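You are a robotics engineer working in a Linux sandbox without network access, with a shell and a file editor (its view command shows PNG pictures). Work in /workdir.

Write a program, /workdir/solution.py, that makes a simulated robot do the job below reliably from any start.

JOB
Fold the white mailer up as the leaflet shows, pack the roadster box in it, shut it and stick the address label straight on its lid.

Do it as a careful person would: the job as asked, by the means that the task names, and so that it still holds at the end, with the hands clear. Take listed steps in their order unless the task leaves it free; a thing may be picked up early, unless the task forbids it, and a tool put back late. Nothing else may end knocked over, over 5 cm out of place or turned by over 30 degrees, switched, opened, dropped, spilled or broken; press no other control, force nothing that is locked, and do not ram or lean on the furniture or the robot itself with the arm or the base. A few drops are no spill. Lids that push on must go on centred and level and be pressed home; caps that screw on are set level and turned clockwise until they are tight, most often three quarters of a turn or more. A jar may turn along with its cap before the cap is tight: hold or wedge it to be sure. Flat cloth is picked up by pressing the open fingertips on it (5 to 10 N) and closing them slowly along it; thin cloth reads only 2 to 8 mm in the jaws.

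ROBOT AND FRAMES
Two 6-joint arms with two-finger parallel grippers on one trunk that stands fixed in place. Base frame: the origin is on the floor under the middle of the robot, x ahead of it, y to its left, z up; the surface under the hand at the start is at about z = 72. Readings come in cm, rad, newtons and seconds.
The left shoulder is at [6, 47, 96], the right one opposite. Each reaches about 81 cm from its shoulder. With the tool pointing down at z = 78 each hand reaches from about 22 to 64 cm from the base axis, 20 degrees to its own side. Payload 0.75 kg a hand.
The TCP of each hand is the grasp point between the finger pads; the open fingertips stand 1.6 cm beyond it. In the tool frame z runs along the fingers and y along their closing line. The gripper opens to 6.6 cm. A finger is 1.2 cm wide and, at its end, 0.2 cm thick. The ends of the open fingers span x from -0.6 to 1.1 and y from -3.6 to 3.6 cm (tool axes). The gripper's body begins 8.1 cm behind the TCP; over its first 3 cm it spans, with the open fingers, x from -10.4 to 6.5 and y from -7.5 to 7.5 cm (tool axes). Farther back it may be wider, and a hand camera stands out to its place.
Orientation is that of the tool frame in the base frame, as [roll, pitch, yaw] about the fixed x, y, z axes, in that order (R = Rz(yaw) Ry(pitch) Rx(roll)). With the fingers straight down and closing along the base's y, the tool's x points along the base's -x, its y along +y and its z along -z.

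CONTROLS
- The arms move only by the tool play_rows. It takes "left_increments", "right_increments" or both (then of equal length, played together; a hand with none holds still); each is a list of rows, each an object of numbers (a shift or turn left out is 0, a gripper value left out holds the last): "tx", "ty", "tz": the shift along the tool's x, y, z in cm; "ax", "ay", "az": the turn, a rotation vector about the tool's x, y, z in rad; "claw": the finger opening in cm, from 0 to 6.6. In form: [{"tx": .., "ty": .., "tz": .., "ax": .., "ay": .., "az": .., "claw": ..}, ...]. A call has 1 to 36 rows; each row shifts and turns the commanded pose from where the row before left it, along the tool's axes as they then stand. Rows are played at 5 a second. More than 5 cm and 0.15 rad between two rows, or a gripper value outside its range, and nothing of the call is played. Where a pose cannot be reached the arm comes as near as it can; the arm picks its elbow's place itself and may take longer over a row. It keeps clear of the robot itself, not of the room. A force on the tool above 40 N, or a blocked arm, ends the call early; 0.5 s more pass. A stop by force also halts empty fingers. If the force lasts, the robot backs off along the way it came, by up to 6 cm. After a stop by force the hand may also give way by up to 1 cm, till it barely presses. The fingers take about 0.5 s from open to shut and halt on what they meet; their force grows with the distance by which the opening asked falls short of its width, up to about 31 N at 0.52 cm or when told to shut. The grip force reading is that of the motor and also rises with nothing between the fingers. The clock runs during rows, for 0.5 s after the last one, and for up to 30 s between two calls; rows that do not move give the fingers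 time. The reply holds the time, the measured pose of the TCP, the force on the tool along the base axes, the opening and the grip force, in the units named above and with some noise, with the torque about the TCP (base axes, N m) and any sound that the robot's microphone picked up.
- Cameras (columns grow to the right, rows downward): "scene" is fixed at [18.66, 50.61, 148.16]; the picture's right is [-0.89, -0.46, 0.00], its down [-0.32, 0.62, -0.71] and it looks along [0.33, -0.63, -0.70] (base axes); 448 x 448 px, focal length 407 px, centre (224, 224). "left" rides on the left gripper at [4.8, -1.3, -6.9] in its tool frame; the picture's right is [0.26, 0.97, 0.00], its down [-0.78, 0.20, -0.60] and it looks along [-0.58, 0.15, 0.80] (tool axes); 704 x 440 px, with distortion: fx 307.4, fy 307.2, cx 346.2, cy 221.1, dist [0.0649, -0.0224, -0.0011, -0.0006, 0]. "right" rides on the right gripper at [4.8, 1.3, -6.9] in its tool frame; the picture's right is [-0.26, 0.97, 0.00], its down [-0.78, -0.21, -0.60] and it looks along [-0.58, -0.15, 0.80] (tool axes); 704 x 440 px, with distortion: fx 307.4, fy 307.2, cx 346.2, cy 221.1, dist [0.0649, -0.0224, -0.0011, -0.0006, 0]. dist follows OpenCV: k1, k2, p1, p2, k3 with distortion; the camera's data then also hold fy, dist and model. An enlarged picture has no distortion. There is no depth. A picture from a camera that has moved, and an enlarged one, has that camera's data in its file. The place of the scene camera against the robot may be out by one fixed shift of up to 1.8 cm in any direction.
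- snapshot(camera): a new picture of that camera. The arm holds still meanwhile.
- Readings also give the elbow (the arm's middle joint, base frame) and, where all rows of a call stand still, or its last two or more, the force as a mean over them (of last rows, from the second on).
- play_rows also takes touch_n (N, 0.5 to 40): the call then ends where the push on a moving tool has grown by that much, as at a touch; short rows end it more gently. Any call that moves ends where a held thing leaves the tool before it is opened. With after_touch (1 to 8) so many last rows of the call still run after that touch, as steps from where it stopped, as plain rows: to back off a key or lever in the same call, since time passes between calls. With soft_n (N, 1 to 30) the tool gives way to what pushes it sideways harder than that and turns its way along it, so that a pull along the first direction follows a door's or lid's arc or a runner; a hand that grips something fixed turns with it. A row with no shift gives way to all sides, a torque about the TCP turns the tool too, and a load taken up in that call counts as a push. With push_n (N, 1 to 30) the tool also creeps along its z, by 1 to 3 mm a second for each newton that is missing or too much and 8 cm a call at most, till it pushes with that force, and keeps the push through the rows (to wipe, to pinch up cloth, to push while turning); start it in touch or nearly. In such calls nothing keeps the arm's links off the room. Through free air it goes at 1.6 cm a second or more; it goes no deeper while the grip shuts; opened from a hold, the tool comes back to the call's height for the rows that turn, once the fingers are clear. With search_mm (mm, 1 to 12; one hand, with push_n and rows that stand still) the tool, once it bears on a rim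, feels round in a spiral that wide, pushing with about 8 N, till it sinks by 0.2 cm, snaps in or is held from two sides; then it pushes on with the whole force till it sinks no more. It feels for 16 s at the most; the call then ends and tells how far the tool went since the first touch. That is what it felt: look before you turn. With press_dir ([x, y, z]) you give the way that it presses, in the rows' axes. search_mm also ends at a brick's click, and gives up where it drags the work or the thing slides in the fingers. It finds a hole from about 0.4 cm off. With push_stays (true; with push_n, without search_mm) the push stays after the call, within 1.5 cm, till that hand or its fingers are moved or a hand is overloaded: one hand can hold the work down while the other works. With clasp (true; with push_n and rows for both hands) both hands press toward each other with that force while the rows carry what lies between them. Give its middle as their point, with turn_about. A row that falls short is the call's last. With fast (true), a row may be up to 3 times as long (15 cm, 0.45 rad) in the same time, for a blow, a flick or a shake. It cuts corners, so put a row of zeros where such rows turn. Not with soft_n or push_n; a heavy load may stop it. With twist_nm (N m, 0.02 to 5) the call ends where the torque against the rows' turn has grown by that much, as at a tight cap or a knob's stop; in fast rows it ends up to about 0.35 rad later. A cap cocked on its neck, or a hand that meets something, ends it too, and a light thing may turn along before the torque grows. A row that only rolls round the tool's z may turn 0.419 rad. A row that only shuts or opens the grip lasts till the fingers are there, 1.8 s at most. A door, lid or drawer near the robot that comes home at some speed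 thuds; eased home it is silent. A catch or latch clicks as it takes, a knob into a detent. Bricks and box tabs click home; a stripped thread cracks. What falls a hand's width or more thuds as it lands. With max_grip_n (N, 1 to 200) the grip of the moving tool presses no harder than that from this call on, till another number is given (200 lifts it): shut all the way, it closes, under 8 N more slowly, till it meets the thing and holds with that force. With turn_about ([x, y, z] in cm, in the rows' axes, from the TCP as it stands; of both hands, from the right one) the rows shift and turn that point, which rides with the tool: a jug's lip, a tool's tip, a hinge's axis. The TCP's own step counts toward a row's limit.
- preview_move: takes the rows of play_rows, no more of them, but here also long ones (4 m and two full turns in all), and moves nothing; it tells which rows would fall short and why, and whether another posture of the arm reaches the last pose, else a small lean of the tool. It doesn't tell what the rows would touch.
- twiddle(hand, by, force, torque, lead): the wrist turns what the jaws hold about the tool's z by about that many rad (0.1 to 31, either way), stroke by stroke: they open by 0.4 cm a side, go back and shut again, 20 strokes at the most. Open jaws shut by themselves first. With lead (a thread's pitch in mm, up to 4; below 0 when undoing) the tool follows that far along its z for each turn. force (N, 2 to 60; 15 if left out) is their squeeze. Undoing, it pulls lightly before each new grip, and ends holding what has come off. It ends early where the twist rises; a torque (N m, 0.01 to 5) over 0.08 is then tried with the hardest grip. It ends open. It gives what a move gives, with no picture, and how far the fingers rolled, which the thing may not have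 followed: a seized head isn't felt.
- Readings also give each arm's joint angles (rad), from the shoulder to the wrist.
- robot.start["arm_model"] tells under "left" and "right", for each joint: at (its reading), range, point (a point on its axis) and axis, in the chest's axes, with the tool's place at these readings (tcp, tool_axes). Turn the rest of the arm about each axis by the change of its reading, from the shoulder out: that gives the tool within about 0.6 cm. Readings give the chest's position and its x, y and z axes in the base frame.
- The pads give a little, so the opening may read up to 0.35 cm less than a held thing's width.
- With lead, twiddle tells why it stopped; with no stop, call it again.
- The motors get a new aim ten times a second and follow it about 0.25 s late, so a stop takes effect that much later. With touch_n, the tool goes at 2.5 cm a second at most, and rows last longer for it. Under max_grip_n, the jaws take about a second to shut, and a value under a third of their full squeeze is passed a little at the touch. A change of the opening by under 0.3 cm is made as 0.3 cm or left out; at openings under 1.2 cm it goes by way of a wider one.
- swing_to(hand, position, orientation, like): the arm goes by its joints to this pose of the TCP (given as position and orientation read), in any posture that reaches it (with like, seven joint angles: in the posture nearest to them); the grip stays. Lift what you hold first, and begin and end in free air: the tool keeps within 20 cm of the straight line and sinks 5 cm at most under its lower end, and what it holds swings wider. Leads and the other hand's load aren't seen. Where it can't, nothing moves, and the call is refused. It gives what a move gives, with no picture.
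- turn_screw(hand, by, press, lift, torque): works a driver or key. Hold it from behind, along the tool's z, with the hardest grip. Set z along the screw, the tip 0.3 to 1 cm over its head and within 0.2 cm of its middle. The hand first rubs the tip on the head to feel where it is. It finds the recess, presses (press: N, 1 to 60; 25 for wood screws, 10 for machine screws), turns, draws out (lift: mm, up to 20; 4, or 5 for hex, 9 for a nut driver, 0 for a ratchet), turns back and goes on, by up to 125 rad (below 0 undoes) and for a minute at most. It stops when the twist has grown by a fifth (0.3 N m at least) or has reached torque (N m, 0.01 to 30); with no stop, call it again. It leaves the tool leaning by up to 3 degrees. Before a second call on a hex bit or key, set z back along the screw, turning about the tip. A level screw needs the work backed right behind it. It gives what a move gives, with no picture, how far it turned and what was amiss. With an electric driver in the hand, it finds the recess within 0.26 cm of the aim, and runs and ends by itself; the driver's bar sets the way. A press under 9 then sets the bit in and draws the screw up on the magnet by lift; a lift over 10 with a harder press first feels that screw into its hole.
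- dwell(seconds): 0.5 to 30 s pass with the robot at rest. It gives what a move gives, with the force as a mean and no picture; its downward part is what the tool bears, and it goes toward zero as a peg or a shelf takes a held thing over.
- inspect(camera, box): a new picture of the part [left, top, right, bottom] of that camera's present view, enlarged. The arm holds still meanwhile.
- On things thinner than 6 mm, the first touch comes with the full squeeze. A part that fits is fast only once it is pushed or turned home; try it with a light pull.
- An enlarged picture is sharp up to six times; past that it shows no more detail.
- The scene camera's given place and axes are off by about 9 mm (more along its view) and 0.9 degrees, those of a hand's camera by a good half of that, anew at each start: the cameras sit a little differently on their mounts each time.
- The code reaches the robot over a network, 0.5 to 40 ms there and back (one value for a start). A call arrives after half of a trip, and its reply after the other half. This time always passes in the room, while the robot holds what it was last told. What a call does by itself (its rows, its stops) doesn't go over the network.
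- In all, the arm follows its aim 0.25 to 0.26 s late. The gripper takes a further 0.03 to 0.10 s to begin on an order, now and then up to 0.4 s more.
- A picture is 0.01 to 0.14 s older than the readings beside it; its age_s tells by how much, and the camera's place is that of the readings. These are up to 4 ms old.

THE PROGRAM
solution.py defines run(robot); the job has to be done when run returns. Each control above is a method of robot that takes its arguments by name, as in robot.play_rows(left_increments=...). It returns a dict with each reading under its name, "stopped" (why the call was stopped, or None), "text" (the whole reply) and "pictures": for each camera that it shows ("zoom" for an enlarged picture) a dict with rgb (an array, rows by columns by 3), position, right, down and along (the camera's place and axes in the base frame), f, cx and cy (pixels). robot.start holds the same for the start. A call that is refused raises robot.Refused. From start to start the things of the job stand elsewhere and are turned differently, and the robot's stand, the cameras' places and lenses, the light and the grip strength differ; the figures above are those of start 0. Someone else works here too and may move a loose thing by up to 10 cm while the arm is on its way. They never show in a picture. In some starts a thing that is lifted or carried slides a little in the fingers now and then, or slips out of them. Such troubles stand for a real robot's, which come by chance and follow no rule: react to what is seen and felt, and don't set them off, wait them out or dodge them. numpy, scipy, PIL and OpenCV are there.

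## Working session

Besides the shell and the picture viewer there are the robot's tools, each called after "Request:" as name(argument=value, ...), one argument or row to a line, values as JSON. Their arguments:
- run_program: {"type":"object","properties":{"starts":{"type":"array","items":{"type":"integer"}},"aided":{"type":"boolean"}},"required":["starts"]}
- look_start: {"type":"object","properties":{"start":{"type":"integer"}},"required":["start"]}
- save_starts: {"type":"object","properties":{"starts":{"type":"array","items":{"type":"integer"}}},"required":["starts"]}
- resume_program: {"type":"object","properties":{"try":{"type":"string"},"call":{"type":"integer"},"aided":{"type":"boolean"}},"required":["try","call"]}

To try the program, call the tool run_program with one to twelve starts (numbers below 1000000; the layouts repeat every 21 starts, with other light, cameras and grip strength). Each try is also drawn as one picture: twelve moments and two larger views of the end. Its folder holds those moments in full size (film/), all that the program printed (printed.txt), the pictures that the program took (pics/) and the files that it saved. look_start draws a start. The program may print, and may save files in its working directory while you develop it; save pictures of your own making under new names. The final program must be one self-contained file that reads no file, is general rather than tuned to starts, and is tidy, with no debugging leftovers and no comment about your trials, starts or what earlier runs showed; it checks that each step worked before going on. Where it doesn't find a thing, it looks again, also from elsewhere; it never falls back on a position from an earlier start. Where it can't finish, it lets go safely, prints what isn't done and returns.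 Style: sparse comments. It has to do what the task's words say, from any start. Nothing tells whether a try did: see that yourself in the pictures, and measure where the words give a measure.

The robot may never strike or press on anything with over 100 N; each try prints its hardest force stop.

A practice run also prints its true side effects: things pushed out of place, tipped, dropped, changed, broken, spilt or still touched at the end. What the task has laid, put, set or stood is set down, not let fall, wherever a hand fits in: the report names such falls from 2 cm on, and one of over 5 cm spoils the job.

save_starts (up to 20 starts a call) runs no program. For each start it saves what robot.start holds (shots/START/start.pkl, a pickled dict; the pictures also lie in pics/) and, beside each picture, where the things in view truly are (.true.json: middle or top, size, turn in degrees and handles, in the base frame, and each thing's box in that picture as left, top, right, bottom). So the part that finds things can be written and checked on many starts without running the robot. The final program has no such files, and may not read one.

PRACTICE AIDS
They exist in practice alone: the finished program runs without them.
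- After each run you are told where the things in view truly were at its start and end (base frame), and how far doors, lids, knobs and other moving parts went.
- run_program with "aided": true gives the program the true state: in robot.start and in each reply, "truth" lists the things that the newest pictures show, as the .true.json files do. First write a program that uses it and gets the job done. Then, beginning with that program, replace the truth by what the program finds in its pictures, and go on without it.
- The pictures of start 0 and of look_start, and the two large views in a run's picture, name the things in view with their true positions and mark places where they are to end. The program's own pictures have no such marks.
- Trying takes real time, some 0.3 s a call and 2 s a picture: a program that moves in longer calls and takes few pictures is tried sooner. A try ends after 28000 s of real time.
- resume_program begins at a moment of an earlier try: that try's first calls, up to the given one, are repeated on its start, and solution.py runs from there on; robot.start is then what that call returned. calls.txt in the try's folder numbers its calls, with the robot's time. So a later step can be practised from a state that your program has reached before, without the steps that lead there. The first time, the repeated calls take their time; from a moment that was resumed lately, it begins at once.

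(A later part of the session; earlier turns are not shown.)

```bash
cd /workdir/src; cat e_job.py
```

```text
"#The job"
BENCH = dict(x=34.5, y=-1.5, yaw=-90)
SHELF = dict(x=57, y=20, yaw=90)
LEVEL = ("x", "y", "yaw")
def low(R):
    """How far the lowest corner of a fingertip lies under its middle."""
    return .6 * abs(R[2, 0])
def apart(a, b): return np.hypot(a["x"] - b["x"], a["y"] - b["y"]) + abs(wrap(a["yaw"] - b["yaw"], 180)) / 10
def holding(box, grip, height=0): return np.array([box["x"], box["y"], TABLE + 1.7 + height]), rz(box["yaw"]) @ grip
def side_wall(outer, top, inner): return {"right outer": outer, "right top": top, "right inner": inner}
def curled(outer, rest):
    top = min(.7 * rest, 60 + rest / 6)
    return side_wall(outer, top, rest - top)
class Hands:
    """What is known of the mailer, and the looks and holds that the steps share."""
    def __init__(s, robot):
        s.rig = Rig(robot); s.arm = s.rig.arm; s.state = FLAT | BENCH; s.layouts = []
    def frame(s, hand, pose=()): return Frame(s.state | dict(pose), hand)
    def move(s, hand, path, speed=5, **options): s.rig.move({hand: path}, speed, **options)
    def both(s, hand, pairs, speed=5, **options): s.rig.move(dict(zip((hand, OTHER[hand]), zip(*pairs))), speed, **options)
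    def fit(s, views, doubts, reach):
        state, share = fit_mailer(s.state, views, doubts, reach)
        if share > .2: s.state = state
        return share > .2
    def look(s, hand, target, sights, doubts, reach=2.4):
        """Measures the mailer anew; doubts tells by how much the named creases may be off."""
        views = []
        for more in (sights, [(40, 25), (-50, 30)]):
            views += [s.rig.watch(hand, s.frame(hand)(np.array(target))[0], s.state["yaw"] + 90 + SIDE[hand] * (toward - 90), by, 27) for toward, by in more]
            if s.fit(views, doubts, reach) or s.fit(views, doubts, 12): return
        raise Trouble("the mailer is not seen as it should be")
    def pinch(s, hand, at):
        """Shuts the fingers gently on card."""
        s.arm[hand].claw = 0; at = (*at[:2], 0)
        s.move(hand, [at], 2, wait=3, max_grip_n=9); s.move(hand, [at], wait=2, max_grip_n=200)
        if not .08 < s.arm[hand].width < 1.3: raise Trouble("the fingers missed the card")
    def reach_down(s, hand, u, v, R, opening, top=CARD):
        m = s.frame(hand); p = np.array([u, v, top + low(R)]); s.rig.goto(hand, [m(p + 7 * UP, R, opening), m(p + UP, R)])
        return p
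    def hold_base(s, hand, v, by, opening):
        R = lean(by, 0); m = s.frame(hand); p = s.reach_down(hand, 0, v, R, opening)
        s.move(hand, [m(p, R), m(p, R, None, -10 * UP)], 4)
    def lift_off(s, hand):
        p, R = s.arm[hand].pose(); s.move(hand, [(p + 3 * UP, R), (p + 11 * UP, R)], 15)
    def drag(s, top, *poses):
        """Slides the mailer with a fingertip of each hand pressed on it."""
        grips = {}
        for hand in SIDE:
            R = lean(30, -100 * SIDE[hand]); grips[hand] = np.array([5.7 - 1.3 * SIDE[hand], 2.5, top + low(R)]); p = s.frame(hand)(grips[hand])[0]
            s.rig.goto(hand, [(p + 7 * UP, R, 0), (p + UP, R)])
        def legs(hand):
            here = s.frame(hand)(grips[hand])[0]; path = [(here,), (here, None, None, -10 * UP)]
            for pose in poses:
                there = s.frame(hand, pose)(grips[hand])[0]; force = 4 * (there - here) / max(1, norm(there - here)) - 10 * UP
                path += [(here + .1 * (there - here), None, None, force), (there, None, None, force)]; here = there
            return path + [(here,), (here + 9 * UP,)]
        s.rig.move({hand: legs(hand) for hand in SIDE}, 6); s.state.update(poses[-1])
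class Survey(Hands):
    """Finds the blank, calibrates the arms on it and clears a place to work."""
    def sight(s, hand, toward, by, far, roll):
        """Looks at the flat blank, which tells where the camera truly is."""
        view = s.rig.watch(hand, s.frame(hand)(4 * V)[0], -SIDE[hand] * toward, by, far, roll); place = view.eye, view.axes
        sighting = sight_blank(view, s.state) if len(s.layouts) > 1 else None
        if not sighting:
            view.eye, view.axes = place; rough = find_blank(view); sighting = rough and sight_blank(view, rough)
        if sighting:
            R = place[1] @ sighting[3].T; x, y, _ = place[0] - R @ sighting[2]
            s.state.update(x=x, y=y, yaw=np.degrees(np.arctan2(R[1, 0], R[0, 0]))); s.layouts[-1][1].append(sighting)
        return bool(sighting)
    def gauge(s, sights, enough):
        """Calibrates both arms on the blank where it now lies."""
        s.layouts.append((s.state, []))
        for hand in SIDE:
            count = 0
            for where in sights:
                if count < enough: count += s.sight(hand, *where)
            s.rig.home(hand)
            if count < 2: raise Trouble("the blank is not seen")
        calibrate(list(s.arm.values()), s.layouts); s.state = dict(s.state)
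    def survey(s):
        s.rig.home(*SIDE); s.gauge([(110, 15, 36, None), (165, 22, 32, 1.5), (60, 25, 32, -1.5), (90, 30, 40, None), (130, 30, 30, 0)], 3)
    def see_box(s, near):
        """Looks for the box round a place, then wider, and measures it from above."""
        for x, y, far in ((near["x"], near["y"], 32), (45, 25, 40), (45, 5, 40), (35, 35, 35), (42, -10, 40)):
            box = find_box(s.rig.watch("left", np.array([x, y, TABLE]), 120, 12, far))
            if box: return box
        raise Trouble("the roadster box is not seen")
    def grip_for(s, box, route):
        """The best way to hold the box, as tool axes in its own, for carrying it through these poses; None if there is none."""
        options = []
        for turn, pitch in grid([0, 180], [0, -15, 15, -30, 30]):
            grip = rz(turn) @ ry(pitch) @ DOWN; path = [holding(box, grip, 9), holding(box, grip)] + [holding(pose, grip, z) for pose, z in route]
            options.append((s.arm["left"].posture(path)[0] + abs(pitch) / 20, grip, path))
        cost, grip, path = min(options, key=lambda option: option[0])
        return (grip, path) if cost < 10 else None
    def draw_box(s, box):
        """Slides the box toward the left shoulder with a fingertip."""
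        p = np.array([box["x"], box["y"], TABLE + 3.4]); way = unit([-3, 6, 0]); R = lean(55, 115); p += low(R) * UP
        s.rig.goto("left", [(p + 8 * UP, R, 0), (p + UP, R)]); force = 2 * way - 6 * UP
        s.move("left", [(p,), (p, None, None, force), (p + 7 * way, None, None, force), (p + 7 * way,), (p + 7 * way + 6 * UP,)])
    def take_box(s, goal, route):
        """Picks the box up after a last look from just above it; gives the grip and the goal, turned the short way."""
        for _ in range(5):
            box = s.box; goal = goal | dict(yaw=box["yaw"] + wrap(goal["yaw"] - box["yaw"], 180)); plan = s.grip_for(box, [(goal, z) for z in route])
            if plan:
                grip, path = plan; s.rig.goto("left", [(*path[0], OPEN)], then=path); s.box = find_box(s.rig.picture("left"))
                if s.box and apart(s.box, box) < 2: break
            else: s.draw_box(box); s.box = None
            s.box = s.box or s.see_box(box)
        else: raise Trouble("the roadster box cannot be taken where it lies")
        box = s.box = s.box | dict(yaw=box["yaw"] + wrap(s.box["yaw"] - box["yaw"], 180))
        s.move("left", [holding(box, grip, 4), holding(box, grip)], 8, free=True); s.move("left", [(*holding(box, grip), 0)], 3, wait=3, max_grip_n=200)
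        if not 3.8 < s.arm["left"].width < 4.7: raise Trouble("the roadster box is not held")
        return grip, goal
    def clear_box(s):
        s.box = s.see_box(dict(x=50, y=19))
        if s.box["y"] < SHELF["y"] + 11:
            grip, goal = s.take_box(SHELF, [1.2, 0])
            s.move("left", [holding(s.box, grip, 1.2), holding(goal, grip, 1.2), holding(goal, grip, .1), (*holding(goal, grip), None, -3 * UP)], 8, carry=True)
            s.box = goal; s.rig.let_go("left", 7, 2, OPEN)
        s.rig.home("left")
    def lay_out(s):
        s.drag(CARD, dict(x=min(s.state["x"], BENCH["x"]), y=(s.state["y"] + BENCH["y"]) / 2), BENCH); s.rig.home(*SIDE)
        s.gauge([(90, 20, 24, 0), (150, 35, 24, 2), (30, 35, 24, -2), (100, 50, 24, 1), (60, 50, 24, -1), (180, 15, 26, -2.5), (130, 55, 26, -1)], 7)
class Walls(Survey):
    """Raises the front and back walls. The left hand works and the right one holds."""
    def pry_ear(s, end):
        """Presses a fingertip against the ear's cut edge and lifts the ear by friction."""
        m = s.frame("left"); arm = s.arm["left"]; R = tool(slant(8, 0), -V); p = tip_at([13.67, 6.9 * end, .9], R, 5.5, U)
        s.rig.goto("left", [m(p + 4 * UP, R, 5.5), m(p, R)])
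        if not s.rig.touch("left", -UP, 2): raise Trouble("the table was not felt")
        p = m.local(arm.goal[0]); s.rig.bear("right", 25); s.rig.jaws("left", 4.3, 2)
        s.move("left", [m(p, None, None, -6 * U - 2 * UP)], 3)
        s.move("left", [m(p + 4.67 * (slant(90 - a, 0) - U), None, None, UP - 6 * U) for a in (13, 26, 40)])
        p = m.local(arm.goal[0]); arm.claw = OPEN
        s.move("left", [m(p + U + UP), m(p + 3 * U + 3 * UP)], max_grip_n=200)
    def lever_wall(s, end, top, seconds):
        """Slides a finger under the raised ear and on under the wall, and levers the wall up."""
        m = s.frame("left"); R = tool(slant(57, 0), -V)
        def at(u, v, z, force=ZERO): return m(tip_at([u, end * v, z], R, OPEN, -UP), R, OPEN, force)
        def arc(a, force=0, u=7.3):
            r = np.interp(a, [10, 35], [3.5, 3.9])
            return at(u, 5.86 + r * cos(a) + .14 * sin(a), .14 + r * sin(a) - .14 * cos(a), force * slant(a, -90 * end))
        s.rig.goto("left", [at(16, 8.4, 4), at(14.3, 8.5, .8)], 8)
        s.move("left", [at(13.3, 8.6, .55), at(11, 9.3, .5)], 4, free=True)
        s.move("left", [at(9, 9.3, .5), arc(11, 4, 8.5), arc(16, 6, 7.8), arc(22, 7, 7)] + [arc(a, 7) for a in np.linspace(35, top, top // 16)], 4)
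        if seconds: s.rig.dwell(seconds)
        s.move("left", [arc(a) for a in np.linspace(top, top / 2 - 8, 5)[1:]], 6); s.rig.leave("left", 7, 5)
    def front_wall(s):
        s.hold_base("right", 2.7, 35, 3.8); s.pry_ear(-1); s.lever_wall(-1, 150, 8); s.state["front"] = 85
        s.lift_off("right"); s.rig.home("right")
        s.look("left", (2, 0, 1), [(-30, 35), (25, 25)], {"front": 25, "left front ear": 15})
        if s.state["front"] < 75: raise Trouble("the front wall does not stand")
        s.rig.home("left")
    def back_wall(s):
        s.hold_base("right", 1.3, 30, OPEN); s.pry_ear(1); s.lever_wall(1, 64, 0)
        m = s.frame("left"); R = tool([.35, -.25, 1], -U); normal = slant(28, -90); p = np.array([12.3, 6.3, .55])
        s.rig.goto("left", [m(p + 6 * normal, R, 0)])
        s.move("left", [m(p + 2.5 * normal), m(p), m(p, None, None, -4 * UP)], wait=5)
        s.move("left", [m(p + 4 * normal), m(p + 4 * normal + [4, 0, 4])], 15)
        def at(back, lid, drift=0, off=-.14, opening=0, u=6.5, force=0, raised=0):
            along, normal = rx(lid).T[1:]; skew = np.interp(back, [15, 60], [12, 30]); R = tool(cos(skew) * (cos(raised) * U + sin(raised) * normal) + sin(skew) * along, -along)
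            p = [u, 5.26 - drift, .14] + 4.81 * rx(back)[:, 1] + 5.7 * along - (off + .14) * normal
            return m(tip_at(p, R, opening, -normal), R, opening, force * normal - np.interp(back, [90, 110], [0, 9]) * UP)
        under = [at(15, 15, 0, 1.6, OPEN, 13.5, 0, 33), at(15, 15, 0, 1.6, OPEN, 10, 0, 33), at(20, 20, 0, .5, OPEN, 7.5, 0, 28), at(35, 35, 0, 0, OPEN, 6.5, 1, 14), at(50, 50, 0, 0, OPEN, 6.5, 2), at(60, 60, 0, 0, 2.5, 6.5, 2)]
        over = [at(75, 75, .4), at(90, 90, 1.1), at(105, 105, 2), at(115, 115, 2.8), at(125, 123, 3.3), at(135, 128, 3.4), at(141, 125, 3.4)]
        s.rig.goto("left", under[:1], then=under + over); s.move("left", under[1:], 7); s.pinch("left", at(62, 62))
        s.lift_off("right"); s.rig.home("right")
        s.move("left", over, 6); s.rig.dwell(25)
        s.move("left", [at(138, 100, 3.4), at(135, 85, 3.4), at(105, 70, 2.5), at(82, 68, 2)], 8); s.rig.let_go("left", 8, 3)
        s.state.update(back=77, lid=-16, x=s.state["x"] - 2); s.rig.height = 21
        s.look("left", (2, 3, 3), [(-30, 40), (10, 30)], dict(back=12, lid=10, front=6))
        if s.state["back"] < 62: raise Trouble("the back wall does not stand")
        s.rig.home("left")
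class Sides(Walls):
    """Folds the ears in and rolls the side walls over them."""
    def hold_back(s, hand, pose):
        """Takes the back wall by one end, sets it upright and slides the mailer to a pose."""
        def at(m, a, opening, out=0):
            along = rx(a)[:, 1]; R = tool(sin(60) * U + cos(60) * along, -along)
            return m([7.2, 5.26, .14] + 3 * along - out * R[:, 2], R, opening)
        m = s.frame(hand); a = s.state["back"]
        s.rig.goto(hand, [at(m, a, 4, 9), at(m, a, 4)], 8); s.pinch(hand, at(m, a, 0))
        s.state.update(pose, back=91); s.move(hand, [at(m, 91, 0), at(s.frame(hand), 91, 0)]); s.rig.bear(hand, 15)
    def hold_side(s, hand, pose):
        """Takes a finished side wall and slides the mailer to a pose."""
        R = tool(slant(35, -90), -V); p = np.array([8.49, 0, 2.2]); m = s.frame(hand)
        s.rig.goto(hand, [m(p - 7 * R[:, 2], R, 4), m(p, R)], 8); s.pinch(hand, m(p, R))
        s.state.update(pose); s.move(hand, [s.frame(hand)(p, R)]); s.rig.bear(hand, 15)
    def fold_ear(s, hand, wall, seconds):
        m = s.frame(hand); end = 1 if wall == "back" else -1; name = f"right {wall} ear"
        def at(e, r=3.3, out=0):
            R = lean(52, np.interp(e, [0, 130], [12, -15] if end > 0 else [3, 0]))
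            return m(against({wall: max(86, s.state[wall]), name: e}, name, 8.5 + r, 6.96 * end, R) - out * R[:, 2], R, 0)
        path = [at(e) for e in (10, 35, 60, 80, 100, 120, 132, 143)]
        s.rig.goto(hand, [at(-15, 3.8, 5), at(-15, 3.5)], then=path); s.move(hand, path, 6); s.rig.dwell(seconds)
        s.move(hand, [at(125), at(100), at(65), at(62, 3.3, 5)], 8); s.state[f"{hand} {wall} ear"] = 82
    def sweep(s, hand):
        """Tips the mailer to get a finger under the side flap, and bends the flap up."""
        m = s.frame(hand); R = lean(50, 0); held = s.arm[OTHER[hand]].pose()
        def at(outer, rest, r=3): return m(against(curled(outer, rest), "right inner", 14.31 + r, 0, R), R, 0)
        tipped = turned(*held, m(-8.83 * U)[0], m.R @ -V, 6.5 * SIDE[hand])
        path = [at(18, 28, 3.2), at(30, 40, 3.2), at(50, 40), at(75, 36), at(88, 40), at(90, 60), at(90, 85)]
        s.rig.goto(hand, [m([23, 0, 4], R, 0)], then=path)
        s.both(hand, [(m([21, 0, 1.3]), tipped), (m([18, 0, 1.3]), tipped), (at(9, 14, 3.2), held), (at(9, 14, 3.2), (*held, None, -20 * UP))])
        s.move(hand, path, 6); s.move(hand, [at(80, 55), at(55, 45), at(35, 35)], 12); s.rig.leave(hand, 4)
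        s.state.update({f"{hand} outer": 47, f"{hand} top": 34, f"{hand} inner": 2})
    def roll(s, hand):
        """Rolls the side flap over the ears between the fingers, squeezes it together and presses its tabs home."""
        m = s.frame(hand); held = s.arm[OTHER[hand]].pose(); R = tool([0, -.12, 1], V); v = -.6
        def at(outer, top, inner, r, opening, by=0):
            Q = tool([sin(by), -.12, cos(by)], V)
            return m(against(side_wall(outer, top, inner), "right inner", 14.31 + r, v, Q, opening, -U, 1.5), Q, opening)
        def seat(out, down, z, opening): return m([8.06 + opening / 2, v, z], R, opening, out * U - down * UP), (*held, None, m.R @ (-out * U - 15 * UP))
        over = [at(60, 35, 15, 3.4, 6.2, 10), at(84, 42, 18, 3.7, 6.2, 8), at(90, 50, 22, 3.8, 6.2, 6), at(91, 66, 29, 3.9, 6.2, 3), at(91, 84, 32, 3.9, 5.8, 2), at(91, 94, 41, 3.8, 4.6, 1), at(91, 95, 55, 3.7, 3.2)]
        s.rig.goto(hand, [at(25, 28, 12, 3.4, 6.2, 10)], then=over); s.move(hand, over)
        s.move(hand, [m([8.95 - w / 2, v, z], R, w) for w, z in ((2.4, 1.6), (1.8, 1.7), (1.3, 1.8))], 2, wait=2)
        s.move(hand, [m([8.45, v, 1.8], R, 0)], 2, wait=3)
        for _ in range(3):
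            if s.arm[hand].width > 1: s.move(hand, [m([8.45, v, 1.8], tool([0, tilt, 1], V)) for tilt in (-.3, 0, -.12)])
        s.both(hand, [seat(9, 3, 1.8, 1.5), seat(13, 10, 1.6, 2.2), seat(13, 14, 1.2, 2.2)], 2, wait=3)
        s.both(hand, [seat(4, 4, 1.2, 2.2)] + [(m([8.5, v, z], R, 3.5), (*held, None, -15 * UP)) for z in (1.6, 7)], 15, wait=1)
        s.rig.jaws(hand, 0); s.move(hand, [m([8.35, v, 5.3], R, 0, -5 * UP)], 8)
        s.move(hand, [m([8.35, v, 5.2], R, 0, -28 * UP)], 4, wait=6); s.move(hand, [m([8.35, v, 9], R)], 10)
        s.state.update({f"{hand} {name}": 90 for name in ("outer", "top", "inner", "front ear", "back ear")})
    def side(s, hand):
        ears = [f"{hand} {wall} ear" for wall in ("back", "front")]; sights = [(-25, 35), (15, 15)]
        s.look(hand, (7, 0, 2), sights, dict(front=6, back=3, lid=6) | dict.fromkeys(ears, 8), 1.2)
        for wall in ("back", "front"): s.fold_ear(hand, wall, 6)
        s.look(hand, (7, 0, 2), sights, dict.fromkeys(ears, 12), 1.2)
        s.sweep(hand); s.roll(hand)
        s.look(hand, (5, 0, 2), sights, {}, 1.2)
    def left_side(s):
        s.hold_back("right", dict(x=34.5, y=4, yaw=-90)); s.side("left"); s.rig.let_go("right", 9); s.rig.home("right")
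    def right_side(s):
        s.hold_side("left", dict(x=34.5, y=6, yaw=-90)); s.side("right"); s.rig.home("right")
        R, p = tool(slant(35, -90), -V), np.array([8.49, 0, 2.2]); s.state.update(x=37, y=0, yaw=-90)
        s.move("left", [s.arm["left"].pose(), s.frame("left")(p, R)]); s.rig.let_go("left", 7)
class Lid(Sides):
    """Packs the box and shuts the lid."""
    def pack(s):
        s.look("left", (0, 3, 3), [(-40, 35), (0, 20)], dict(back=4, lid=8, flap=6))
        m = s.frame("left"); s.box = s.see_box(s.box); grip, goal = s.take_box(s.state, [7, 0]); R = holding(goal, grip)[1]
        def at(u, v, z): return m([u, v, 1.7 + z])[0], R
        s.move("left", [holding(s.box, grip, 1.2), at(17, -1.5, 1.2), at(16, -1.5, 6), at(0, -1.5, 6), at(0, -.7, 4.8)], 8, carry=True)
        s.move("left", [at(0, -.7, .4), (*at(0, -.7, .3), None, -3 * UP)], wait=1)
        s.rig.jaws("left", 5.1, 2); s.move("left", [at(0, -.9, 5.3), at(0, -3, 10)], 10)
    def on_flap(s, m, folds, by, opening=0, force=0):
        Q, t = placed(folds)["flap"]; R = tool(cos(by) * Q @ V + sin(by) * U, -U if by > 20 else U)
        return m(Q @ [4, 22.2, .14] + t, R, opening, -force * placed(folds)["lid"][0] @ V)
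    def hold_flap(s, hand, by, lid):
        """Takes the tuck flap, sets the lid upright and presses the mailer down through it."""
        m = s.frame(hand); upright = s.state | dict(lid=lid, flap=0); p = s.on_flap(m, s.state, by, 4)[0]
        then = [s.on_flap(m, upright | dict(lid=lid - .12 * a, flap=a), by) for a in ([0] if by > 20 else range(0, 101, 20))]; R = then[0][1]
        s.rig.goto(hand, [(p - 5 * R[:, 2], R, 4), (p, R)], 8, then=then); s.pinch(hand, (p, R))
        s.move(hand, [(p, R, 0, -12 * UP), s.on_flap(m, upright, by, 0, 14)], 4); s.state = upright
    def fold_wing(s, hand):
        m = s.frame(hand); holder = s.arm[OTHER[hand]]; held, push = holder.goal, holder.push
        def at(e, force=4.5, opening=5, r=3, out=0):
            R = lean(55, np.interp(e, [0, 90], [22, 8])); folds = s.state | {"right wing": e}
            own = m(against(folds, "right wing", 7.71 + r, 16.2, R, opening, -V) - out * R[:, 2], R, opening, force * placed(folds)["right wing"][0][:, 2])
            return own, (*held, None, push - own[3])
        path = [at(10, 2), at(35), at(60), at(80), at(100), at(120, 4, 3.8), at(135, 2, 2.7)]
        s.rig.goto(hand, [at(-18, 0, 5, 3.2, 5)[0], at(-18, 0)[0]], then=[own for own, _ in path])
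        s.both(hand, path, 6); s.both(hand, [at(162, 0, 1.1)], 2, wait=5)
        s.both(hand, [at(125, 0, 4), at(100, 0), at(80, 0), at(76, 0, 5, 3, 6)], 8); s.state[hand + " wing"] = 90
    def left_wing(s):
        s.look("left", (0, 6, 10), [(-10, 60), (-50, 45)], dict(back=4, lid=8, flap=6)); s.rig.home("left")
        s.hold_flap("right", 30, 6); s.fold_wing("left"); s.rig.let_go("right", 6, 0, 3); s.rig.home("right"); s.state["lid"] = -6
    def right_wing(s):
        s.look("left", (0, 6, 10), [(-10, 60), (-50, 45)], {"lid": 8, "flap": 6, "left wing": 12})
        s.hold_flap("left", 6, 0); s.fold_wing("right"); s.rig.home("right")
        m = s.frame("left")
        def at(a): return s.on_flap(m, s.state | dict(lid=-.12 * a, flap=a), 6, 0, 10)
        s.move("left", [at(a) for a in (15, 30, 45, 60, 80, 100)], 7, wait=3); s.move("left", [at(80), at(60)], 9)
        s.rig.let_go("left", 4, 3, 3); s.state.update(lid=-6, flap=51)
    def shut(s):
        s.look("left", (0, 6, 10), [(-10, 60), (-50, 45)], {"lid": 8, "flap": 10, "right wing": 12}); s.rig.home("left")
        m = s.frame("right"); R = lean(55, 30); p = np.array([4.5, 5.65, 2.8]); arm = s.arm["left"]
        s.rig.goto("right", [m(p + [3, 4, 5], R, 0), m(p + 1.5 * V, R), m(p, R)], 8); stop = s.arm["right"].goal; m = s.frame("left")
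        def axes(lid): return placed(s.state | dict(lid=lid))["lid"]
        def at(lid, flap, inward=0, down=0, wider=0, out=0):
            by = np.interp(lid, [20, 60], [10, 22]); R = tool(slant(by, -90), U); across = rx(by)[:, 1]; Q, t = axes(lid)
            tip = spot(s.state | dict(lid=lid, flap=flap), "flap", .5, 22.4); opening = min(5, (t - tip) @ Q[:, 2] / (Q[:, 2] @ across)) + wider
            push = Q @ [0, -inward, down]; shove = max(0, push[1] + .3 * push[2]) * np.array([-.35, 1, 0])
            return m(tip + across * opening / 2 - out * R[:, 2], R, opening, push + shove * U), (*stop, None, m.R @ -shove)
        lid, flap = s.state["lid"], s.state["flap"]
        path = [at(lid, flap, 0, 0, 1.5), at(lid + 6, 75, 4, 0, 1.2), at(12, 92, 8, 1, .6), at(25, 104, 8.5, 3), at(40, 112, 8.5, 3), at(52, 115, 8.5, 3)]
        s.rig.goto("left", [at(lid, flap - 12, 0, 0, 1.5, 2)[0]], then=[own for own, _ in path + [at(77, 112)]]); s.both("left", path)
        inward = np.clip(8 + 2 * (m.local(arm.pose()[0]) - m.local(arm.goal[0])) @ axes(52)[0][:, 1], 5, 11)
        s.both("left", [at(64, 114, inward, 3), at(76, 110, inward - 1, 5, -.4)])
        p, R = arm.pose(); hinge = np.array([0, 5.26, 4.95]); rear = m.local(tip_at(p, R, arm.width, -m.R[:, 1])) - hinge; now = np.degrees(np.arctan2(-rear[1], rear[2]))
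        def on(lid, by, opening, down):
            R = tool(slant(by, -90), U)
            return m(tip_at(rx(lid - now) @ rear + hinge, R, opening, V), R, opening, down * axes(lid)[0][:, 2]), stop
        s.both("left", [on(now, 12, arm.claw + .6, 5), on(now + 1, 6, 5.5, 6)], 2)
        s.both("left", [on(84, 6, 5.5, 9), on(90, 6, 5.5, 14), on(90, 6, 5.5, 22)], 3, wait=3)
        s.rig.leave("left", 4, 3); s.rig.leave("right", 6, 4); s.rig.home("right"); s.state.update(lid=91, flap=88); s.rig.height = 0
        s.look("left", (0, 0, 4), [(-50, 40), (0, 20)], dict(lid=6)); s.rig.home("left")
class Job(Lid):
    """Labels the mailer."""
    def see_label(s):
        for x, y, far in ((49, -38, 30), (42, -32, 34), (52, -46, 34), (40, -48, 34)):
            label = find_label(s.rig.watch("right", np.array([x, y, TABLE + 7.5]), 180, 15, far))
            if label: break
        else: raise Trouble("the label is not seen")
        views = [s.rig.watch("right", np.array([label[k] for k in "xyz"]), toward, 25, 21) for toward in (-150, 110)]
        label = refine(LABEL, label, dict(x=2, y=2, z=1, yaw=10), views, (15, 10, 6, 6), [papery(view) for view in views])
        return refine(LABEL, label, dict(x=.2, y=.2, z=.2, yaw=1), views, (2, 1.5))
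    def label_lid(s):
        label = s.see_label(); m = Frame(label, "right"); p = np.array([0, -3, label["z"] - TABLE]); lid = s.frame("right"); top = 4.85; options = []
        for by, camera in grid([65, 55, 45], [1, -1]):
            R, Q = (tool(slant(a, -90), camera * U) for a in (by, 45))
            path = [m(p - 5 * R[:, 2], R, 2.5), m(p, R), m(p + 9 * UP, R)]; over = [lid([2.1, -.3, top + 12], Q), lid([2.1, -2.6, top + 1.2], Q)]
            options.append((s.arm["right"].posture(path + over)[0] + (65 - by) / 20, path, over, R, Q))
        _, path, over, R, Q = min(options, key=lambda option: option[0])
        s.rig.goto("right", path[:2], 5, then=path[2:] + over); s.move("right", [m(p, R, 0)], 2, wait=3)
        s.move("right", [m(p + step, R) for step in ([0, .1, 1], [0, .5, 2.5], [0, 1, 5], [0, 0, 9])], 4)
        def at(v, z, opening=0): return lid([2.1, v, top + z], Q, opening)
        o = s.frame("left"); P = lean(50, 15); spot_ = np.array([-2.1, 2.4, top + low(P)])
        s.rig.goto("left", [o(spot_ + [8, 0, 7], P, 0)])
        s.move("right", [at(-.3, 12), at(-.3, 8)], 12); s.move("right", [at(-.3, 6)], 6)
        s.move("right", [at(-.3, 5.4), at(-1.2, 4.2), at(-2, 2.7), at(-2.6, 1.2)], 3)
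        s.move("left", [o(spot_ + [1, 0, 2]), o(spot_ + .3 * UP), o(spot_, None, None, -8 * UP)])
        s.move("right", [at(-2.6, 1.4, 1.4)], 2, wait=2); s.move("right", [at(-4, 1.4, 1.4), at(-5.5, 1.6, 1.4)], 3); s.rig.leave("right", 3, 6); s.rig.home("right")
        for u, v in ((2.1, 0), (2.1, -3), (.1, -3), (4.1, -3), (4.1, 3.2), (.1, 3.2)):
            p = np.array([-u, v, spot_[2]])
            s.move("left", [(s.arm["left"].goal[0] + 1.5 * UP,), o(p + 1.5 * UP), o(p + .2 * UP), o(p, None, None, -8 * UP)], 6, wait=1)
        s.rig.leave("left", 8, 4); s.look("left", (0, 0, 4), [(-50, 20), (0, 20)], dict(lid=6)); s.rig.home("left")
STEPS = [("find the blank", Job.survey), ("clear a place", Job.clear_box), ("lay the blank out", Job.lay_out), ("raise the front wall", Job.front_wall), ("raise the back wall", Job.back_wall),
         ("lock the left side", Job.left_side), ("lock the right side", Job.right_side), ("pack the box", Job.pack), ("fold the left wing", Job.left_wing), ("fold the right wing", Job.right_wing),
         ("shut the lid", Job.shut), ("stick the label on", Job.label_lid)]
```

```bash
cd /workdir/src; cat z_dev.py dry.py dry1.py off.py t_lab.py t_scan.py; cat ../dev/sheet.py
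```

```text
import pickle, time as _time, traceback
np.set_printoptions(precision=2, suppress=True, linewidth=200)
_log = open("log.txt", "w", buffering=1)
def log(*a): print(*a, file=_log)
TRUE = {"front": "front wall", "back": "back wall", "lid": "lid", "flap": "tuck flap"}
for _h in SIDE: TRUE |= {f"{_h} {a}": f"{_h} {b}" for a, b in (("front ear", "front ear"), ("back ear", "back ear"), ("wing", "lid wing"), ("outer", "outer wall"), ("top", "wall top"), ("inner", "inner wall"))}
def short(n): return n if n in ("x", "y", "yaw", "lid", "flap") else "".join(w[0] for w in n.split()).upper()
class Count:
    def __init__(s, robot): s.r = robot; s.n = 0; s.start = robot.start; s.Refused = robot.Refused; s.T = {}; s.fresh = set(); s.t = 0; s.note(robot.start)
    def note(s, r):
        new = {t["name"]: t for t in r.get("truth", [])}; s.T.update(new); s.fresh = set(new); s.t = r.get("t", s.t)
    def __getattr__(s, k):
        def call(**kw):
            try: r = getattr(s.r, k)(**kw)
            except s.Refused as e: log("  ! refused", k, str(e)[:150]); raise
            s.n += 1; s.note(r)
            t = [l for l in r["text"].split("\n") if l and "joints allow" not in l and not re.match(r"(t|(left_|right_|chest|truth|scene|zoom|left|right)[a-z_ ]*):", l)]
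            if t and k not in ("inspect", "snapshot") and "as was asked" not in t[0]: log("  !", s.n, " ".join(t).replace("; the commanded pose is now the measured one", "")[:170])
            return r
        return call
class D: job = robot = None; views = []; offset = ZERO, 0.; stage = ""; notes = []; last = {}
def true_state(raw=False):
    T = D.robot.T
    if "white mailer" not in T: return {}
    m = T["white mailer"]; out = dict(x=m["centre"][0], y=m["centre"][1], yaw=m["yaw"])
    if not raw: out = mine(out)
    return out | {k: T["white mailer " + v]["now"] for k, v in TRUE.items() if "white mailer " + v in T}
def mine(pose):
    t, a = D.offset; x, y, _ = rz(a) @ [pose["x"], pose["y"], 0] + t
    return dict(x=x, y=y, yaw=pose["yaw"] + a)
def arms(): return {h: pickle.loads(pickle.dumps(a)) for h, a in D.job.arm.items()}
def plain(a): return dict(vars(a))
_picture = Rig.picture
def picture(s, hand):
    v = _picture(s, hand); v.index = D.robot.n
    D.views.append(dict(n=D.robot.n, stage=D.stage, hand=hand, arms={h: pickle.loads(pickle.dumps(plain(a))) for h, a in s.arm.items()}, lens={k: x for k, x in v.lens.items() if k != "rgb"},
                        png=cv2.imencode(".png", v.lens["rgb"])[1], T=dict(D.robot.T), fresh=set(D.robot.fresh), state=dict(D.job.state), true=true_state(), offset=D.offset))
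    return v
Rig.picture = picture
_calibrate = calibrate
def calibrate(arms, layouts):
    t0 = _time.process_time(); left = _calibrate(arms, layouts); T = true_state(True); S = layouts[-1][0]
    if T: D.offset = np.array([S["x"] - T["x"], S["y"] - T["y"], 0]), 0.
    log("  calibrate", left.round(1), "off", D.offset[0][:2], "yaw", round(S["yaw"] - T.get("yaw", 0), 1), f"{_time.process_time() - t0:.1f}s")
    return left
_sight = Job.sight
def sight(s, hand, *where):
    ok = _sight(s, hand, *where)
    if not ok: log("  no sighting", hand, where, D.robot.n)
    return ok
Job.sight = sight
def diff(S, T): return " ".join(f"{short(k)}={T[k]:.{1 if k in 'xy' else 0}f}{S[k] - T[k]:+.{2 if k in 'xy' else 1 if k == 'yaw' else 0}f}" for k in T if k in LEVEL or abs(S[k] - T[k]) > 3)
_fit_mailer = fit_mailer
def fit_mailer(state, views, doubts, reach):
    t0 = _time.process_time(); out, share = _fit_mailer(state, views, doubts, reach); t0 = _time.process_time() - t0
    if CHEAT: D.robot.snapshot(camera="scene")
    T = true_state(); D.notes.append(dict(views=[v.index for v in views], state=dict(state), doubts=doubts, reach=reach, out=out, share=share, true=T, stage=D.stage))
    log(f"  fit {[v.index for v in views]} r{reach} share {share:.2f} {t0:.1f}s", diff(out, T) if T else " ".join(f"{short(k)}={x:.{1 if k in LEVEL else 0}f}" for k, x in out.items() if k in LEVEL or k in doubts))
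    if CHEAT and T and any(abs(out[k] - T[k]) > (.4 if k in "xy" else 2 if k == "yaw" else 6) for k in T): return out | T, 1
    return out, 1 if CHEAT else share
def watched(cls, name):
    f = getattr(cls, name)
    def g(s, *a, **k):
        out = f(s, *a, **k); shot(" ".join([name] + [str(x) for x in a[:2] if isinstance(x, (str, int))])); return out
    g.__name__ = name; setattr(cls, name, g)
for _n in "drag pry_ear lever_wall pinch hold_back hold_side fold_ear sweep roll take_box hold_flap fold_wing".split(): watched(Job, _n)
def shot(tag, w=70):
    if not SHOTS: return
    sc = D.scene; d = np.array([D.job.state["x"], D.job.state["y"], 76]) - sc["position"]; c = np.clip(np.array([d @ sc["right"], d @ sc["down"]]) / (d @ sc["along"]) * sc["f"] + 224, w, 448 - w)
    im = np.ascontiguousarray(D.robot.inspect(camera="scene", box=[int(c[0] - w), int(c[1] - w), int(c[0] + w), int(c[1] + w)])["pictures"]["zoom"]["rgb"]).copy()
    cv2.putText(im, f"{D.robot.n} {tag}", (5, 20), 0, .7, (255, 255, 0), 2); cv2.imwrite(f"d{D.robot.n:04d}.png", im[..., ::-1])
    log(f"  [{D.robot.n}] {tag}:", " ".join(f"{short(k)}={x:.{1 if k in 'xy' else 0}f}" for k, x in true_state().items() if abs(x - D.last.get(k, 0)) > (.15 if k in "xy" else .9))); D.last = true_state()
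def at(hand, tag=""):
    m = D.job.frame(hand); a = D.job.arm[hand]; p = m.local(a.pose()[0]); log("   ", tag, hand[0], "tip", p, "err", p - m.local(a.goal[0]), "w", a.width)
def freeze(job):
    layouts = [(pose, [(x[0].hand, *x[1:]) for x in sightings]) for pose, sightings in job.layouts]
    return pickle.dumps(dict(job={k: x for k, x in vars(job).items() if k not in ("rig", "arm", "layouts")}, layouts=layouts, rig={k: x for k, x in vars(job.rig).items() if k not in ("robot", "arm", "heard")},
                             arms={h: plain(a) for h, a in job.arm.items()}, n=D.robot.n, T=D.robot.T, offset=D.offset, scene=D.scene))
def thaw(job, blob):
    m = pickle.loads(blob); vars(job).update(m["job"]); vars(job.rig).update(m["rig"])
    for h, a in job.arm.items(): vars(a).update(m["arms"][h])
    job.layouts = [(pose, [(job.arm[x[0]], *x[1:]) for x in sightings]) for pose, sightings in m["layouts"]]
    D.robot.n, D.robot.T, D.offset, D.scene = m["n"], m["T"], m["offset"], m["scene"]
def run(robot):
    D.robot = Count(robot); t0 = _time.time(); marks = {}
    if RESUME: robot.start["pictures"] = robot.start.get("pictures") or {}; D.robot.start = dict(robot.start, pictures=RESUME["lenses"])
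    job = D.job = Job(D.robot); lenses = {h: {k: x for k, x in p.items() if k != "rgb"} for h, p in D.robot.start["pictures"].items()}; D.scene = lenses["scene"]
    if RESUME: thaw(job, RESUME["blob"])
    try:
        for name, step in STEPS + EXTRA:
            key = step.__name__
            if RESUME and not marks and key != RESUME["key"]: continue
            marks[key] = dict(key=key, n=D.robot.n, blob=freeze(job), lenses=lenses); pickle.dump(marks, open("marks.pkl", "wb"))
            log(f"== {key} @{D.robot.n} sim {D.robot.t:.0f} real {_time.time() - t0:.0f} cpu {_time.process_time():.0f}"); D.stage = key
            if key == UNTIL: break
            (job.attempt if RETRY else lambda step: step(job))(step)
        log(f"== end @{D.robot.n} sim {D.robot.t:.0f} real {_time.time() - t0:.0f} cpu {_time.process_time():.0f}")
    except Exception:
        log("STOPPED", "".join(traceback.format_exc().splitlines(True)[-9:]))
        try:
            for h in SIDE: at(h)
            shot("stop")
            for h in SIDE: job.rig.picture(h)
        except Exception as e: log(repr(e))
    finally: pickle.dump(D.views, open("views.pkl", "wb")); pickle.dump(D.notes, open("notes.pkl", "wb"))
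EXTRA = []
"""Dry run: ideal arms, flat-shaded pictures, no physics. exec after off.py"""
from scipy.spatial import cKDTree
LAY = pickle.load(open('/workdir/dev/lay.pkl', 'rb'))
class Fake:
    class Refused(Exception): pass
    def __init__(s, n):
        s.start = pickle.load(open(f'/workdir/shots/{n}/start.pkl', 'rb')); s.L = LAY[n]; s.model = {h: Arm(h, s.start) for h in SIDE}
        s.q = {h: a.q.copy() for h, a in s.model.items()}; s.cmd = {h: forward(h, s.q[h]) for h in SIDE}; s.w = dict.fromkeys(SIDE, 6.6); s.t = 0; s.calls = 0; s.pics = 0; s.stats = {}; s.job = None; s.pinch = .25
        m = s.L['white mailer']; s.state = FLAT | dict(x=m['centre'][0], y=m['centre'][1], yaw=m['yaw'])
        b = s.L['roadster box']; s.box = dict(x=b['centre'][0], y=b['centre'][1], yaw=b['yaw']); b = s.L['address label']; s.label = dict(x=b['centre'][0], y=b['centre'][1], yaw=b['yaw']); s.tag = ''
    def note(s, k, v):
        if v < s.stats.get(k, (99,))[0]: s.stats[k] = round(float(v), 1), s.tag
    def check(s, h):
        a = s.job.arm[h]; parts = a.parts(s.q[h], s.w[h]); P = np.vstack(parts); B = np.vstack(parts[2:]); o = OTHER[h]; k = h[0] + ':'
        s.note(k + 'stand', np.maximum(P[:, 0] - 18, P[:, 2] - 83.5)[np.abs(P[:, 1]) < 40].min(initial=99)); s.note(k + 'bodyz', B[:, 2].min() - 72); s.note(k + 'lim', leeway(s.q[h]) * 10)
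        s.note('arms', cKDTree(np.vstack(s.job.arm[o].parts(s.q[o], s.w[o]))).query(P[::2])[0].min())
        L = (P - [s.label['x'], s.label['y'], 72]) @ rz(s.label['yaw']); s.note(k + 'feeder', norm(np.maximum(np.abs(L - [0, 4.3 + (s.tag in ('peel',)) * 1, 3.75]) - [6, 5.9, 3.75], 0)).min())
        L = (B - [s.box['x'], s.box['y'], 72]) @ rz(s.box['yaw']); s.note(k + 'box', norm(np.maximum(np.abs(L - [0, 0, 1.7]) - [5, 2.2, 1.7], 0)).min())
        s.note(k + 'leaflet', np.maximum(np.where(P[:, 1] > 0, 62.5, 60) + (P[:, 2] - 72) * .6 - P[:, 0], P[:, 2] - 99).min())
        E = MAILER.edges(s.job.state)[0][::3]; s.note(k + 'card', cKDTree(E).query(B[::2])[0].min())
        if s.swinging: s.note(k + 'swingcard', cKDTree(E).query(P[::2])[0].min())
    def reply(s, **more):
        s.calls += 1; r = dict(t=s.t, stopped=None, text='')
        for h in SIDE:
            q = s.q[h]; p, R = forward(h, q); r |= {h + '_position': p, h + '_orientation': Rotation.from_matrix(R).as_euler('xyz'), h + '_joint angles': np.insert(q, 2, 0), h + '_grip_width': max(s.w[h], s.pinch), h + '_force': ZERO}
        return r | more
    def play_rows(s, left_increments=(), right_increments=(), **o):
        rows = dict(left=left_increments, right=right_increments); n = max(map(len, rows.values())); assert 0 < n <= 36; s.swinging = False
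        if 'touch_n' in o: n = n // 3
        for i in range(n):
            for h in SIDE:
                if not rows[h]: continue
                r = rows[h][i]; p, R = s.cmd[h]; d = np.array([r.get(k, 0) for k in ('tx', 'ty', 'tz')]); a = np.array([r.get(k, 0) for k in ('ax', 'ay', 'az')])
                assert norm(d) <= 5 and norm(a) <= .15 and 0 <= r.get('claw', 0) <= 6.6; json.dumps(r)
                s.cmd[h] = p + R @ d, R @ rot(a); s.w[h] = r.get('claw', s.w[h]); q = inverse(h, *s.cmd[h], s.q[h]); assert q is not None
                arm = s.job.arm[h]; q = q + arm.lag(q, np.zeros(6)) / 2 + arm.lag(q, np.ones(6)) / 2
                s.note(h[0] + ':jump', 10 - 10 * np.abs(q - s.q[h]).max()); s.q[h] = q; s.check(h)
        s.t += n / 5 + .5
        return s.reply(stopped='touch, as was asked' if 'touch_n' in o else None)
    def swing_to(s, hand, position, orientation, like):
        s.cmd[hand] = np.array(position), Rotation.from_euler('xyz', orientation).as_matrix(); q1 = np.delete(like, 2); q0 = s.q[hand]; arm = s.job.arm[hand]; q1 = q1 + arm.lag(q1, q1 - q0)
        s.swinging = np.abs(q1 - q0).max() > .1
        for k in np.linspace(0, 1, 2 + int(np.abs(q1 - q0).max() / .12)): s.q[hand] = q0 + (q1 - q0) * k; s.check(hand)
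        s.t += 1 + np.abs(q1 - q0).max(); return s.reply()
    def dwell(s, seconds): s.t += seconds; return s.reply()
    def snapshot(s, camera):
        s.pics += 1; lens = dict(s.start['pictures'][camera]); v = View.__new__(View); v.lens = lens; v.eye, v.axes = s.model[camera].camera(s.q[camera]); faces = []
        for name, (R, t) in MAILER.frames(s.state).items():
            P = outline_bits(PANELS[name][3])[0] + CARD * UP; P = np.c_[PANELS[name][3], np.full(len(PANELS[name][3]), CARD)]; P = np.vstack([np.linspace(a, b, 6) for a, b in zip(P, np.roll(P, -1, 0))])
            faces.append((P @ R.T + t, np.array([215, 215, 210]) * (.65 + .35 * abs(R[:, 2] @ unit([.2, .4, 1])))))
        def cuboid(pose, c, half, col):
            for k in range(3):
                for sg in (-1, 1):
                    P = np.roll([[sg, -1, -1], [sg, -1, 1], [sg, 1, 1], [sg, 1, -1]], k, 1) * half + c; faces.append((P @ rz(pose['yaw']).T + [pose['x'], pose['y'], 72], np.array(col) * (1 - .15 * (2 - k))))
        cuboid(s.box, [0, 0, 1.7], [5, 2.2, 1.7], [220, 180, 20]); cuboid(s.label, [0, 4.3, 3.7], [6, 5.9, 3.7], [45, 45, 55]); faces.sort(key=lambda f: -norm(f[0].mean(0) - v.eye)); cuboid(s.label, [0, 0, 7.5], [3, 4, 0], [230, 230, 230])
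        im = np.zeros((440, 704, 3), np.uint8) + np.uint8([190, 160, 115])
        for P, col in faces:
            if ((P - v.eye) @ v.axes[:, 2]).min() > 1: cv2.fillPoly(im, [np.int32(v.project(P) * 16)], tuple(map(float, col)), cv2.LINE_AA, 4)
        s.calls += 1; return dict(text='', stopped=None, pictures={camera: lens | dict(rgb=im, position=v.eye, **dict(zip(('right', 'down', 'along'), v.axes.T)))})
    def inspect(s, camera, box): return dict(text='', stopped=None, pictures=dict(zoom=dict(rgb=np.zeros((50, 50, 3), np.uint8))))
    def report(s, name):
        lim = dict(stand=1, bodyz=1, lim=1, arms=2.5, feeder=2, box=2, leaflet=2, card=1.2, swingcard=2.5, jump=6)
        print(f'{name}: calls {s.calls} pics {s.pics} t {s.t:.0f}', {k: v for k, v in s.stats.items() if v[0] < lim[k.split(':')[-1]]}); s.stats = {}
exec(open('/workdir/src/off.py').read()); exec(open('/workdir/src/dry.py').read())
os.chdir('/tmp')
def dry(n, quiet=False, only=None, state=None):
    G={}; exec(open('/workdir/solution.py').read(),G); G['STIFFNESS']=1e6; G['SHOTS']=0; G['Arm'].lag=lambda s,q,run: np.zeros(6); G['CHEAT']=0
    f=Fake(n); J=G['Job']; i0=J.__init__
    def init(s,r):
        i0(s,r); f.job=s
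        if state: s.rig.home(*SIDE); s.state.update(state); f.state.update(state); s.box=f.box=dict(G['SHELF']); s.rig.height=21*(state.get('lid',0)<80); f.stats={}
    J.__init__=init
    def wrapm(name, before=None, after=None):
        g=getattr(J,name)
        def h(s,*a,**k):
            old=f.tag; f.tag=name
            if before: before(s,*a)
            out=g(s,*a,**k); f.tag=old
            if after: after(s,*a)
            return out
        h.__name__=name; setattr(J,name,h)
    for n_ in 'pry_ear lever_wall hold_back hold_side fold_ear sweep roll hold_flap fold_wing see_box see_label hold_base gauge'.split(): wrapm(n_)
    wrapm('drag', None, lambda s,*a: f.state.update(s.state))
    wrapm('look', lambda s,*a: f.state.update(s.state))
    wrapm('take_box', lambda s,*a: setattr(f,'pinch',4.2), lambda s,*a: setattr(f,'pinch',.25))
    if os.environ.get('FAST'): G['fit_mailer']=lambda state,*a: (state,1)
    def staged(step):
        def g(s):
            f.tag=step.__name__; step(s); f.report(step.__name__)
            if step.__name__=='clear_box': f.box=dict(s.box)
        g.__name__=step.__name__; return g
    G['STEPS']=[(a,staged(b)) for a,b in G['STEPS'] if not only or b.__name__ in only]
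    G['run'](f); t=open('log.txt').read(); print(t if not quiet else [l for l in t.split('\n') if 'Trouble' in l or 'Error' in l] + re.findall(r'line (\d+), in (\w+)', t)[-4:] if 'STOPPED' in t else '')
TRAY=dict(front=90,back=88,lid=-6,**{f'{h} {k}':90 for h in SIDE for k in ('front ear','back ear','outer','top','inner')})
if __name__=='__main__':
    for n in sys.argv[1:]: dry(int(n), os.environ.get('FAST'))
import glob, pickle, json, time, sys, os
from PIL import Image
for _f in sorted(glob.glob('/workdir/src/[a-f]_*.py')): exec(compile(open(_f).read(), _f, 'exec'))
np.set_printoptions(precision=2, suppress=True, linewidth=200)
class Dummy:
    def __init__(s, st): s.start = st
def draw(view, shape, state, z=1, col=(255, 0, 0), im=None):
    if im is None: im = cv2.resize(np.uint8(255 * (view.rgb / 255) ** .7 * np.where(view.free, 1, .6)[..., None] + np.where(view.free, 0, 1)[..., None] * [0, 0, 60]), None, fx=z, fy=z, interpolation=cv2.INTER_CUBIC)
    P, T = shape.edges(state); w = shape.shown(state, view.eye)
    for p, k in zip(view.project(P[w > 0]), w[w > 0]): cv2.circle(im, tuple(np.int32(((p + .5) * z - .5) * 16)), 10, col if k > .55 else (0, 255, 255), -1, cv2.LINE_AA, 4)
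    return im
def sheet(ims, cols, h=None):
    if h: ims = [cv2.resize(i, (i.shape[1] * h // i.shape[0], h), interpolation=cv2.INTER_AREA) for i in ims]
    ims = ims + [0 * ims[0]] * (-len(ims) % cols); Image.fromarray(np.vstack([np.hstack(ims[k:k + cols]) for k in range(0, len(ims), cols)])).save('/workdir/v/a.png')
def rundir(n=None):
    ds = sorted(glob.glob('/workdir/runs/*'), key=os.path.getmtime)
    return ds[-1] if n is None else glob.glob(f'/workdir/runs/{n:03d}_*' if isinstance(n, int) else f'/workdir/runs/{n}')[0]
def records(n=None): return pickle.load(open(rundir(n) + '/views.pkl', 'rb'))
def load(r):
    rig = Dummy(None); rig.arm = {}
    for h, d in r['arms'].items(): a = rig.arm[h] = Arm.__new__(Arm); vars(a).update(d)
    return View(rig, r['hand'], r['lens'] | dict(rgb=cv2.imdecode(r['png'], 1)))
def tagged(im, t): im = np.ascontiguousarray(im); cv2.putText(im, t, (5, 20), 0, .7, (255, 255, 0), 2); return im
def raw(r): return tagged(cv2.imdecode(r['png'], 1), f"{r['n']} {r['hand'][0]} {r['stage']}")
exec(open('/workdir/src/off.py').read())
LAY = pickle.load(open('/workdir/dev/lay.pkl', 'rb'))
st=pickle.load(open('/workdir/shots/8/start.pkl','rb')); arm=Arm('right',st); top=4.85
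def dense(path):
    out=[]
    for (p0,R0,*_),(p1,R1,*_) in zip(path,path[1:]):
        for k in np.linspace(0,1,8)[:-1]: out.append((p0+(p1-p0)*k,R0@rot(rotvec(R0.T@R1)*k)))
    return out+path[-1:]
for X,Y in ((39,0),(41,-4)):
  lid=Frame(dict(x=X,y=Y,yaw=-90),'right'); print(X,Y)
  for n in (0,1,2,4,9,12,14,17,18):
    b=LAY[n]['address label']; m=Frame(dict(x=b['centre'][0],y=b['centre'][1],yaw=b['yaw']),'right'); p=np.array([0,-3,7.5]); row=[]
    for by, camera in grid([65, 55, 45], [1, -1]):
        R, Q = (tool(slant(a, -90), camera * U) for a in (by, 45))
        path = dense([m(p - 5 * R[:, 2], R, 2.5), m(p, R), m(p + 9 * UP, R), lid([2.1, -.3, top + 12], Q), lid([2.1, -2.6, top + 1.2], Q), lid([2.1, -5.5, top + 1.6], Q)])
        c,q=arm.posture(path); Qs=[]
        if q is None: row.append('--'); continue
        for pp,RR,*_ in path: q=arm.solve(pp,RR,q); Qs.append(q)
        Qs=np.array(Qs); mg=np.minimum(Qs-LIMITS[0],LIMITS[1]-Qs).min(0); row.append(f'{c:.0f}/j{mg.argmin()+1}:{mg.min():.2f}/{np.abs(Qs[:,4]).min():.1f}')
    print(n,b['centre'][:2],b['yaw'],row)
import os; os.environ['FAST']='1'; __name__='x'; exec(open('/workdir/src/dry1.py').read())
for n in eval(sys.argv[1]):
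    print('---',n); dry(n,True,('survey','clear_box','lay_out')); dry(n,True,('label_lid',),TRAY|dict(x=39,y=0,yaw=-90,lid=91,flap=88))
import sys,glob
from PIL import Image
runs=sorted(glob.glob('/workdir/runs/*'))
d=runs[-1] if len(sys.argv)<2 or sys.argv[1]=='-' else glob.glob(f'/workdir/runs/{int(sys.argv[1]):03d}_*')[0]
fs=sorted(glob.glob(d+'/d[0-9]*.png'))
if len(sys.argv)>2 and sys.argv[2]!='-': fs=[fs[i] for i in eval('list('+sys.argv[2]+')') if i<len(fs)]
H=int(sys.argv[3]) if len(sys.argv)>3 else 300
ims=[Image.open(f) for f in fs]; ims=[i.resize((int(i.width*H/i.height),H),Image.LANCZOS) for i in ims]
x=y=0;pos=[]
for i in ims:
    if x+i.width>1500: x=0;y+=H
    pos.append((x,y));x+=i.width
W=Image.new('RGB',(max(p[0]+i.width for p,i in zip(pos,ims)),y+H))
for p,i in zip(pos,ims): W.paste(i,p)
W.save('/workdir/v/a.png'); print(d,W.size)
```

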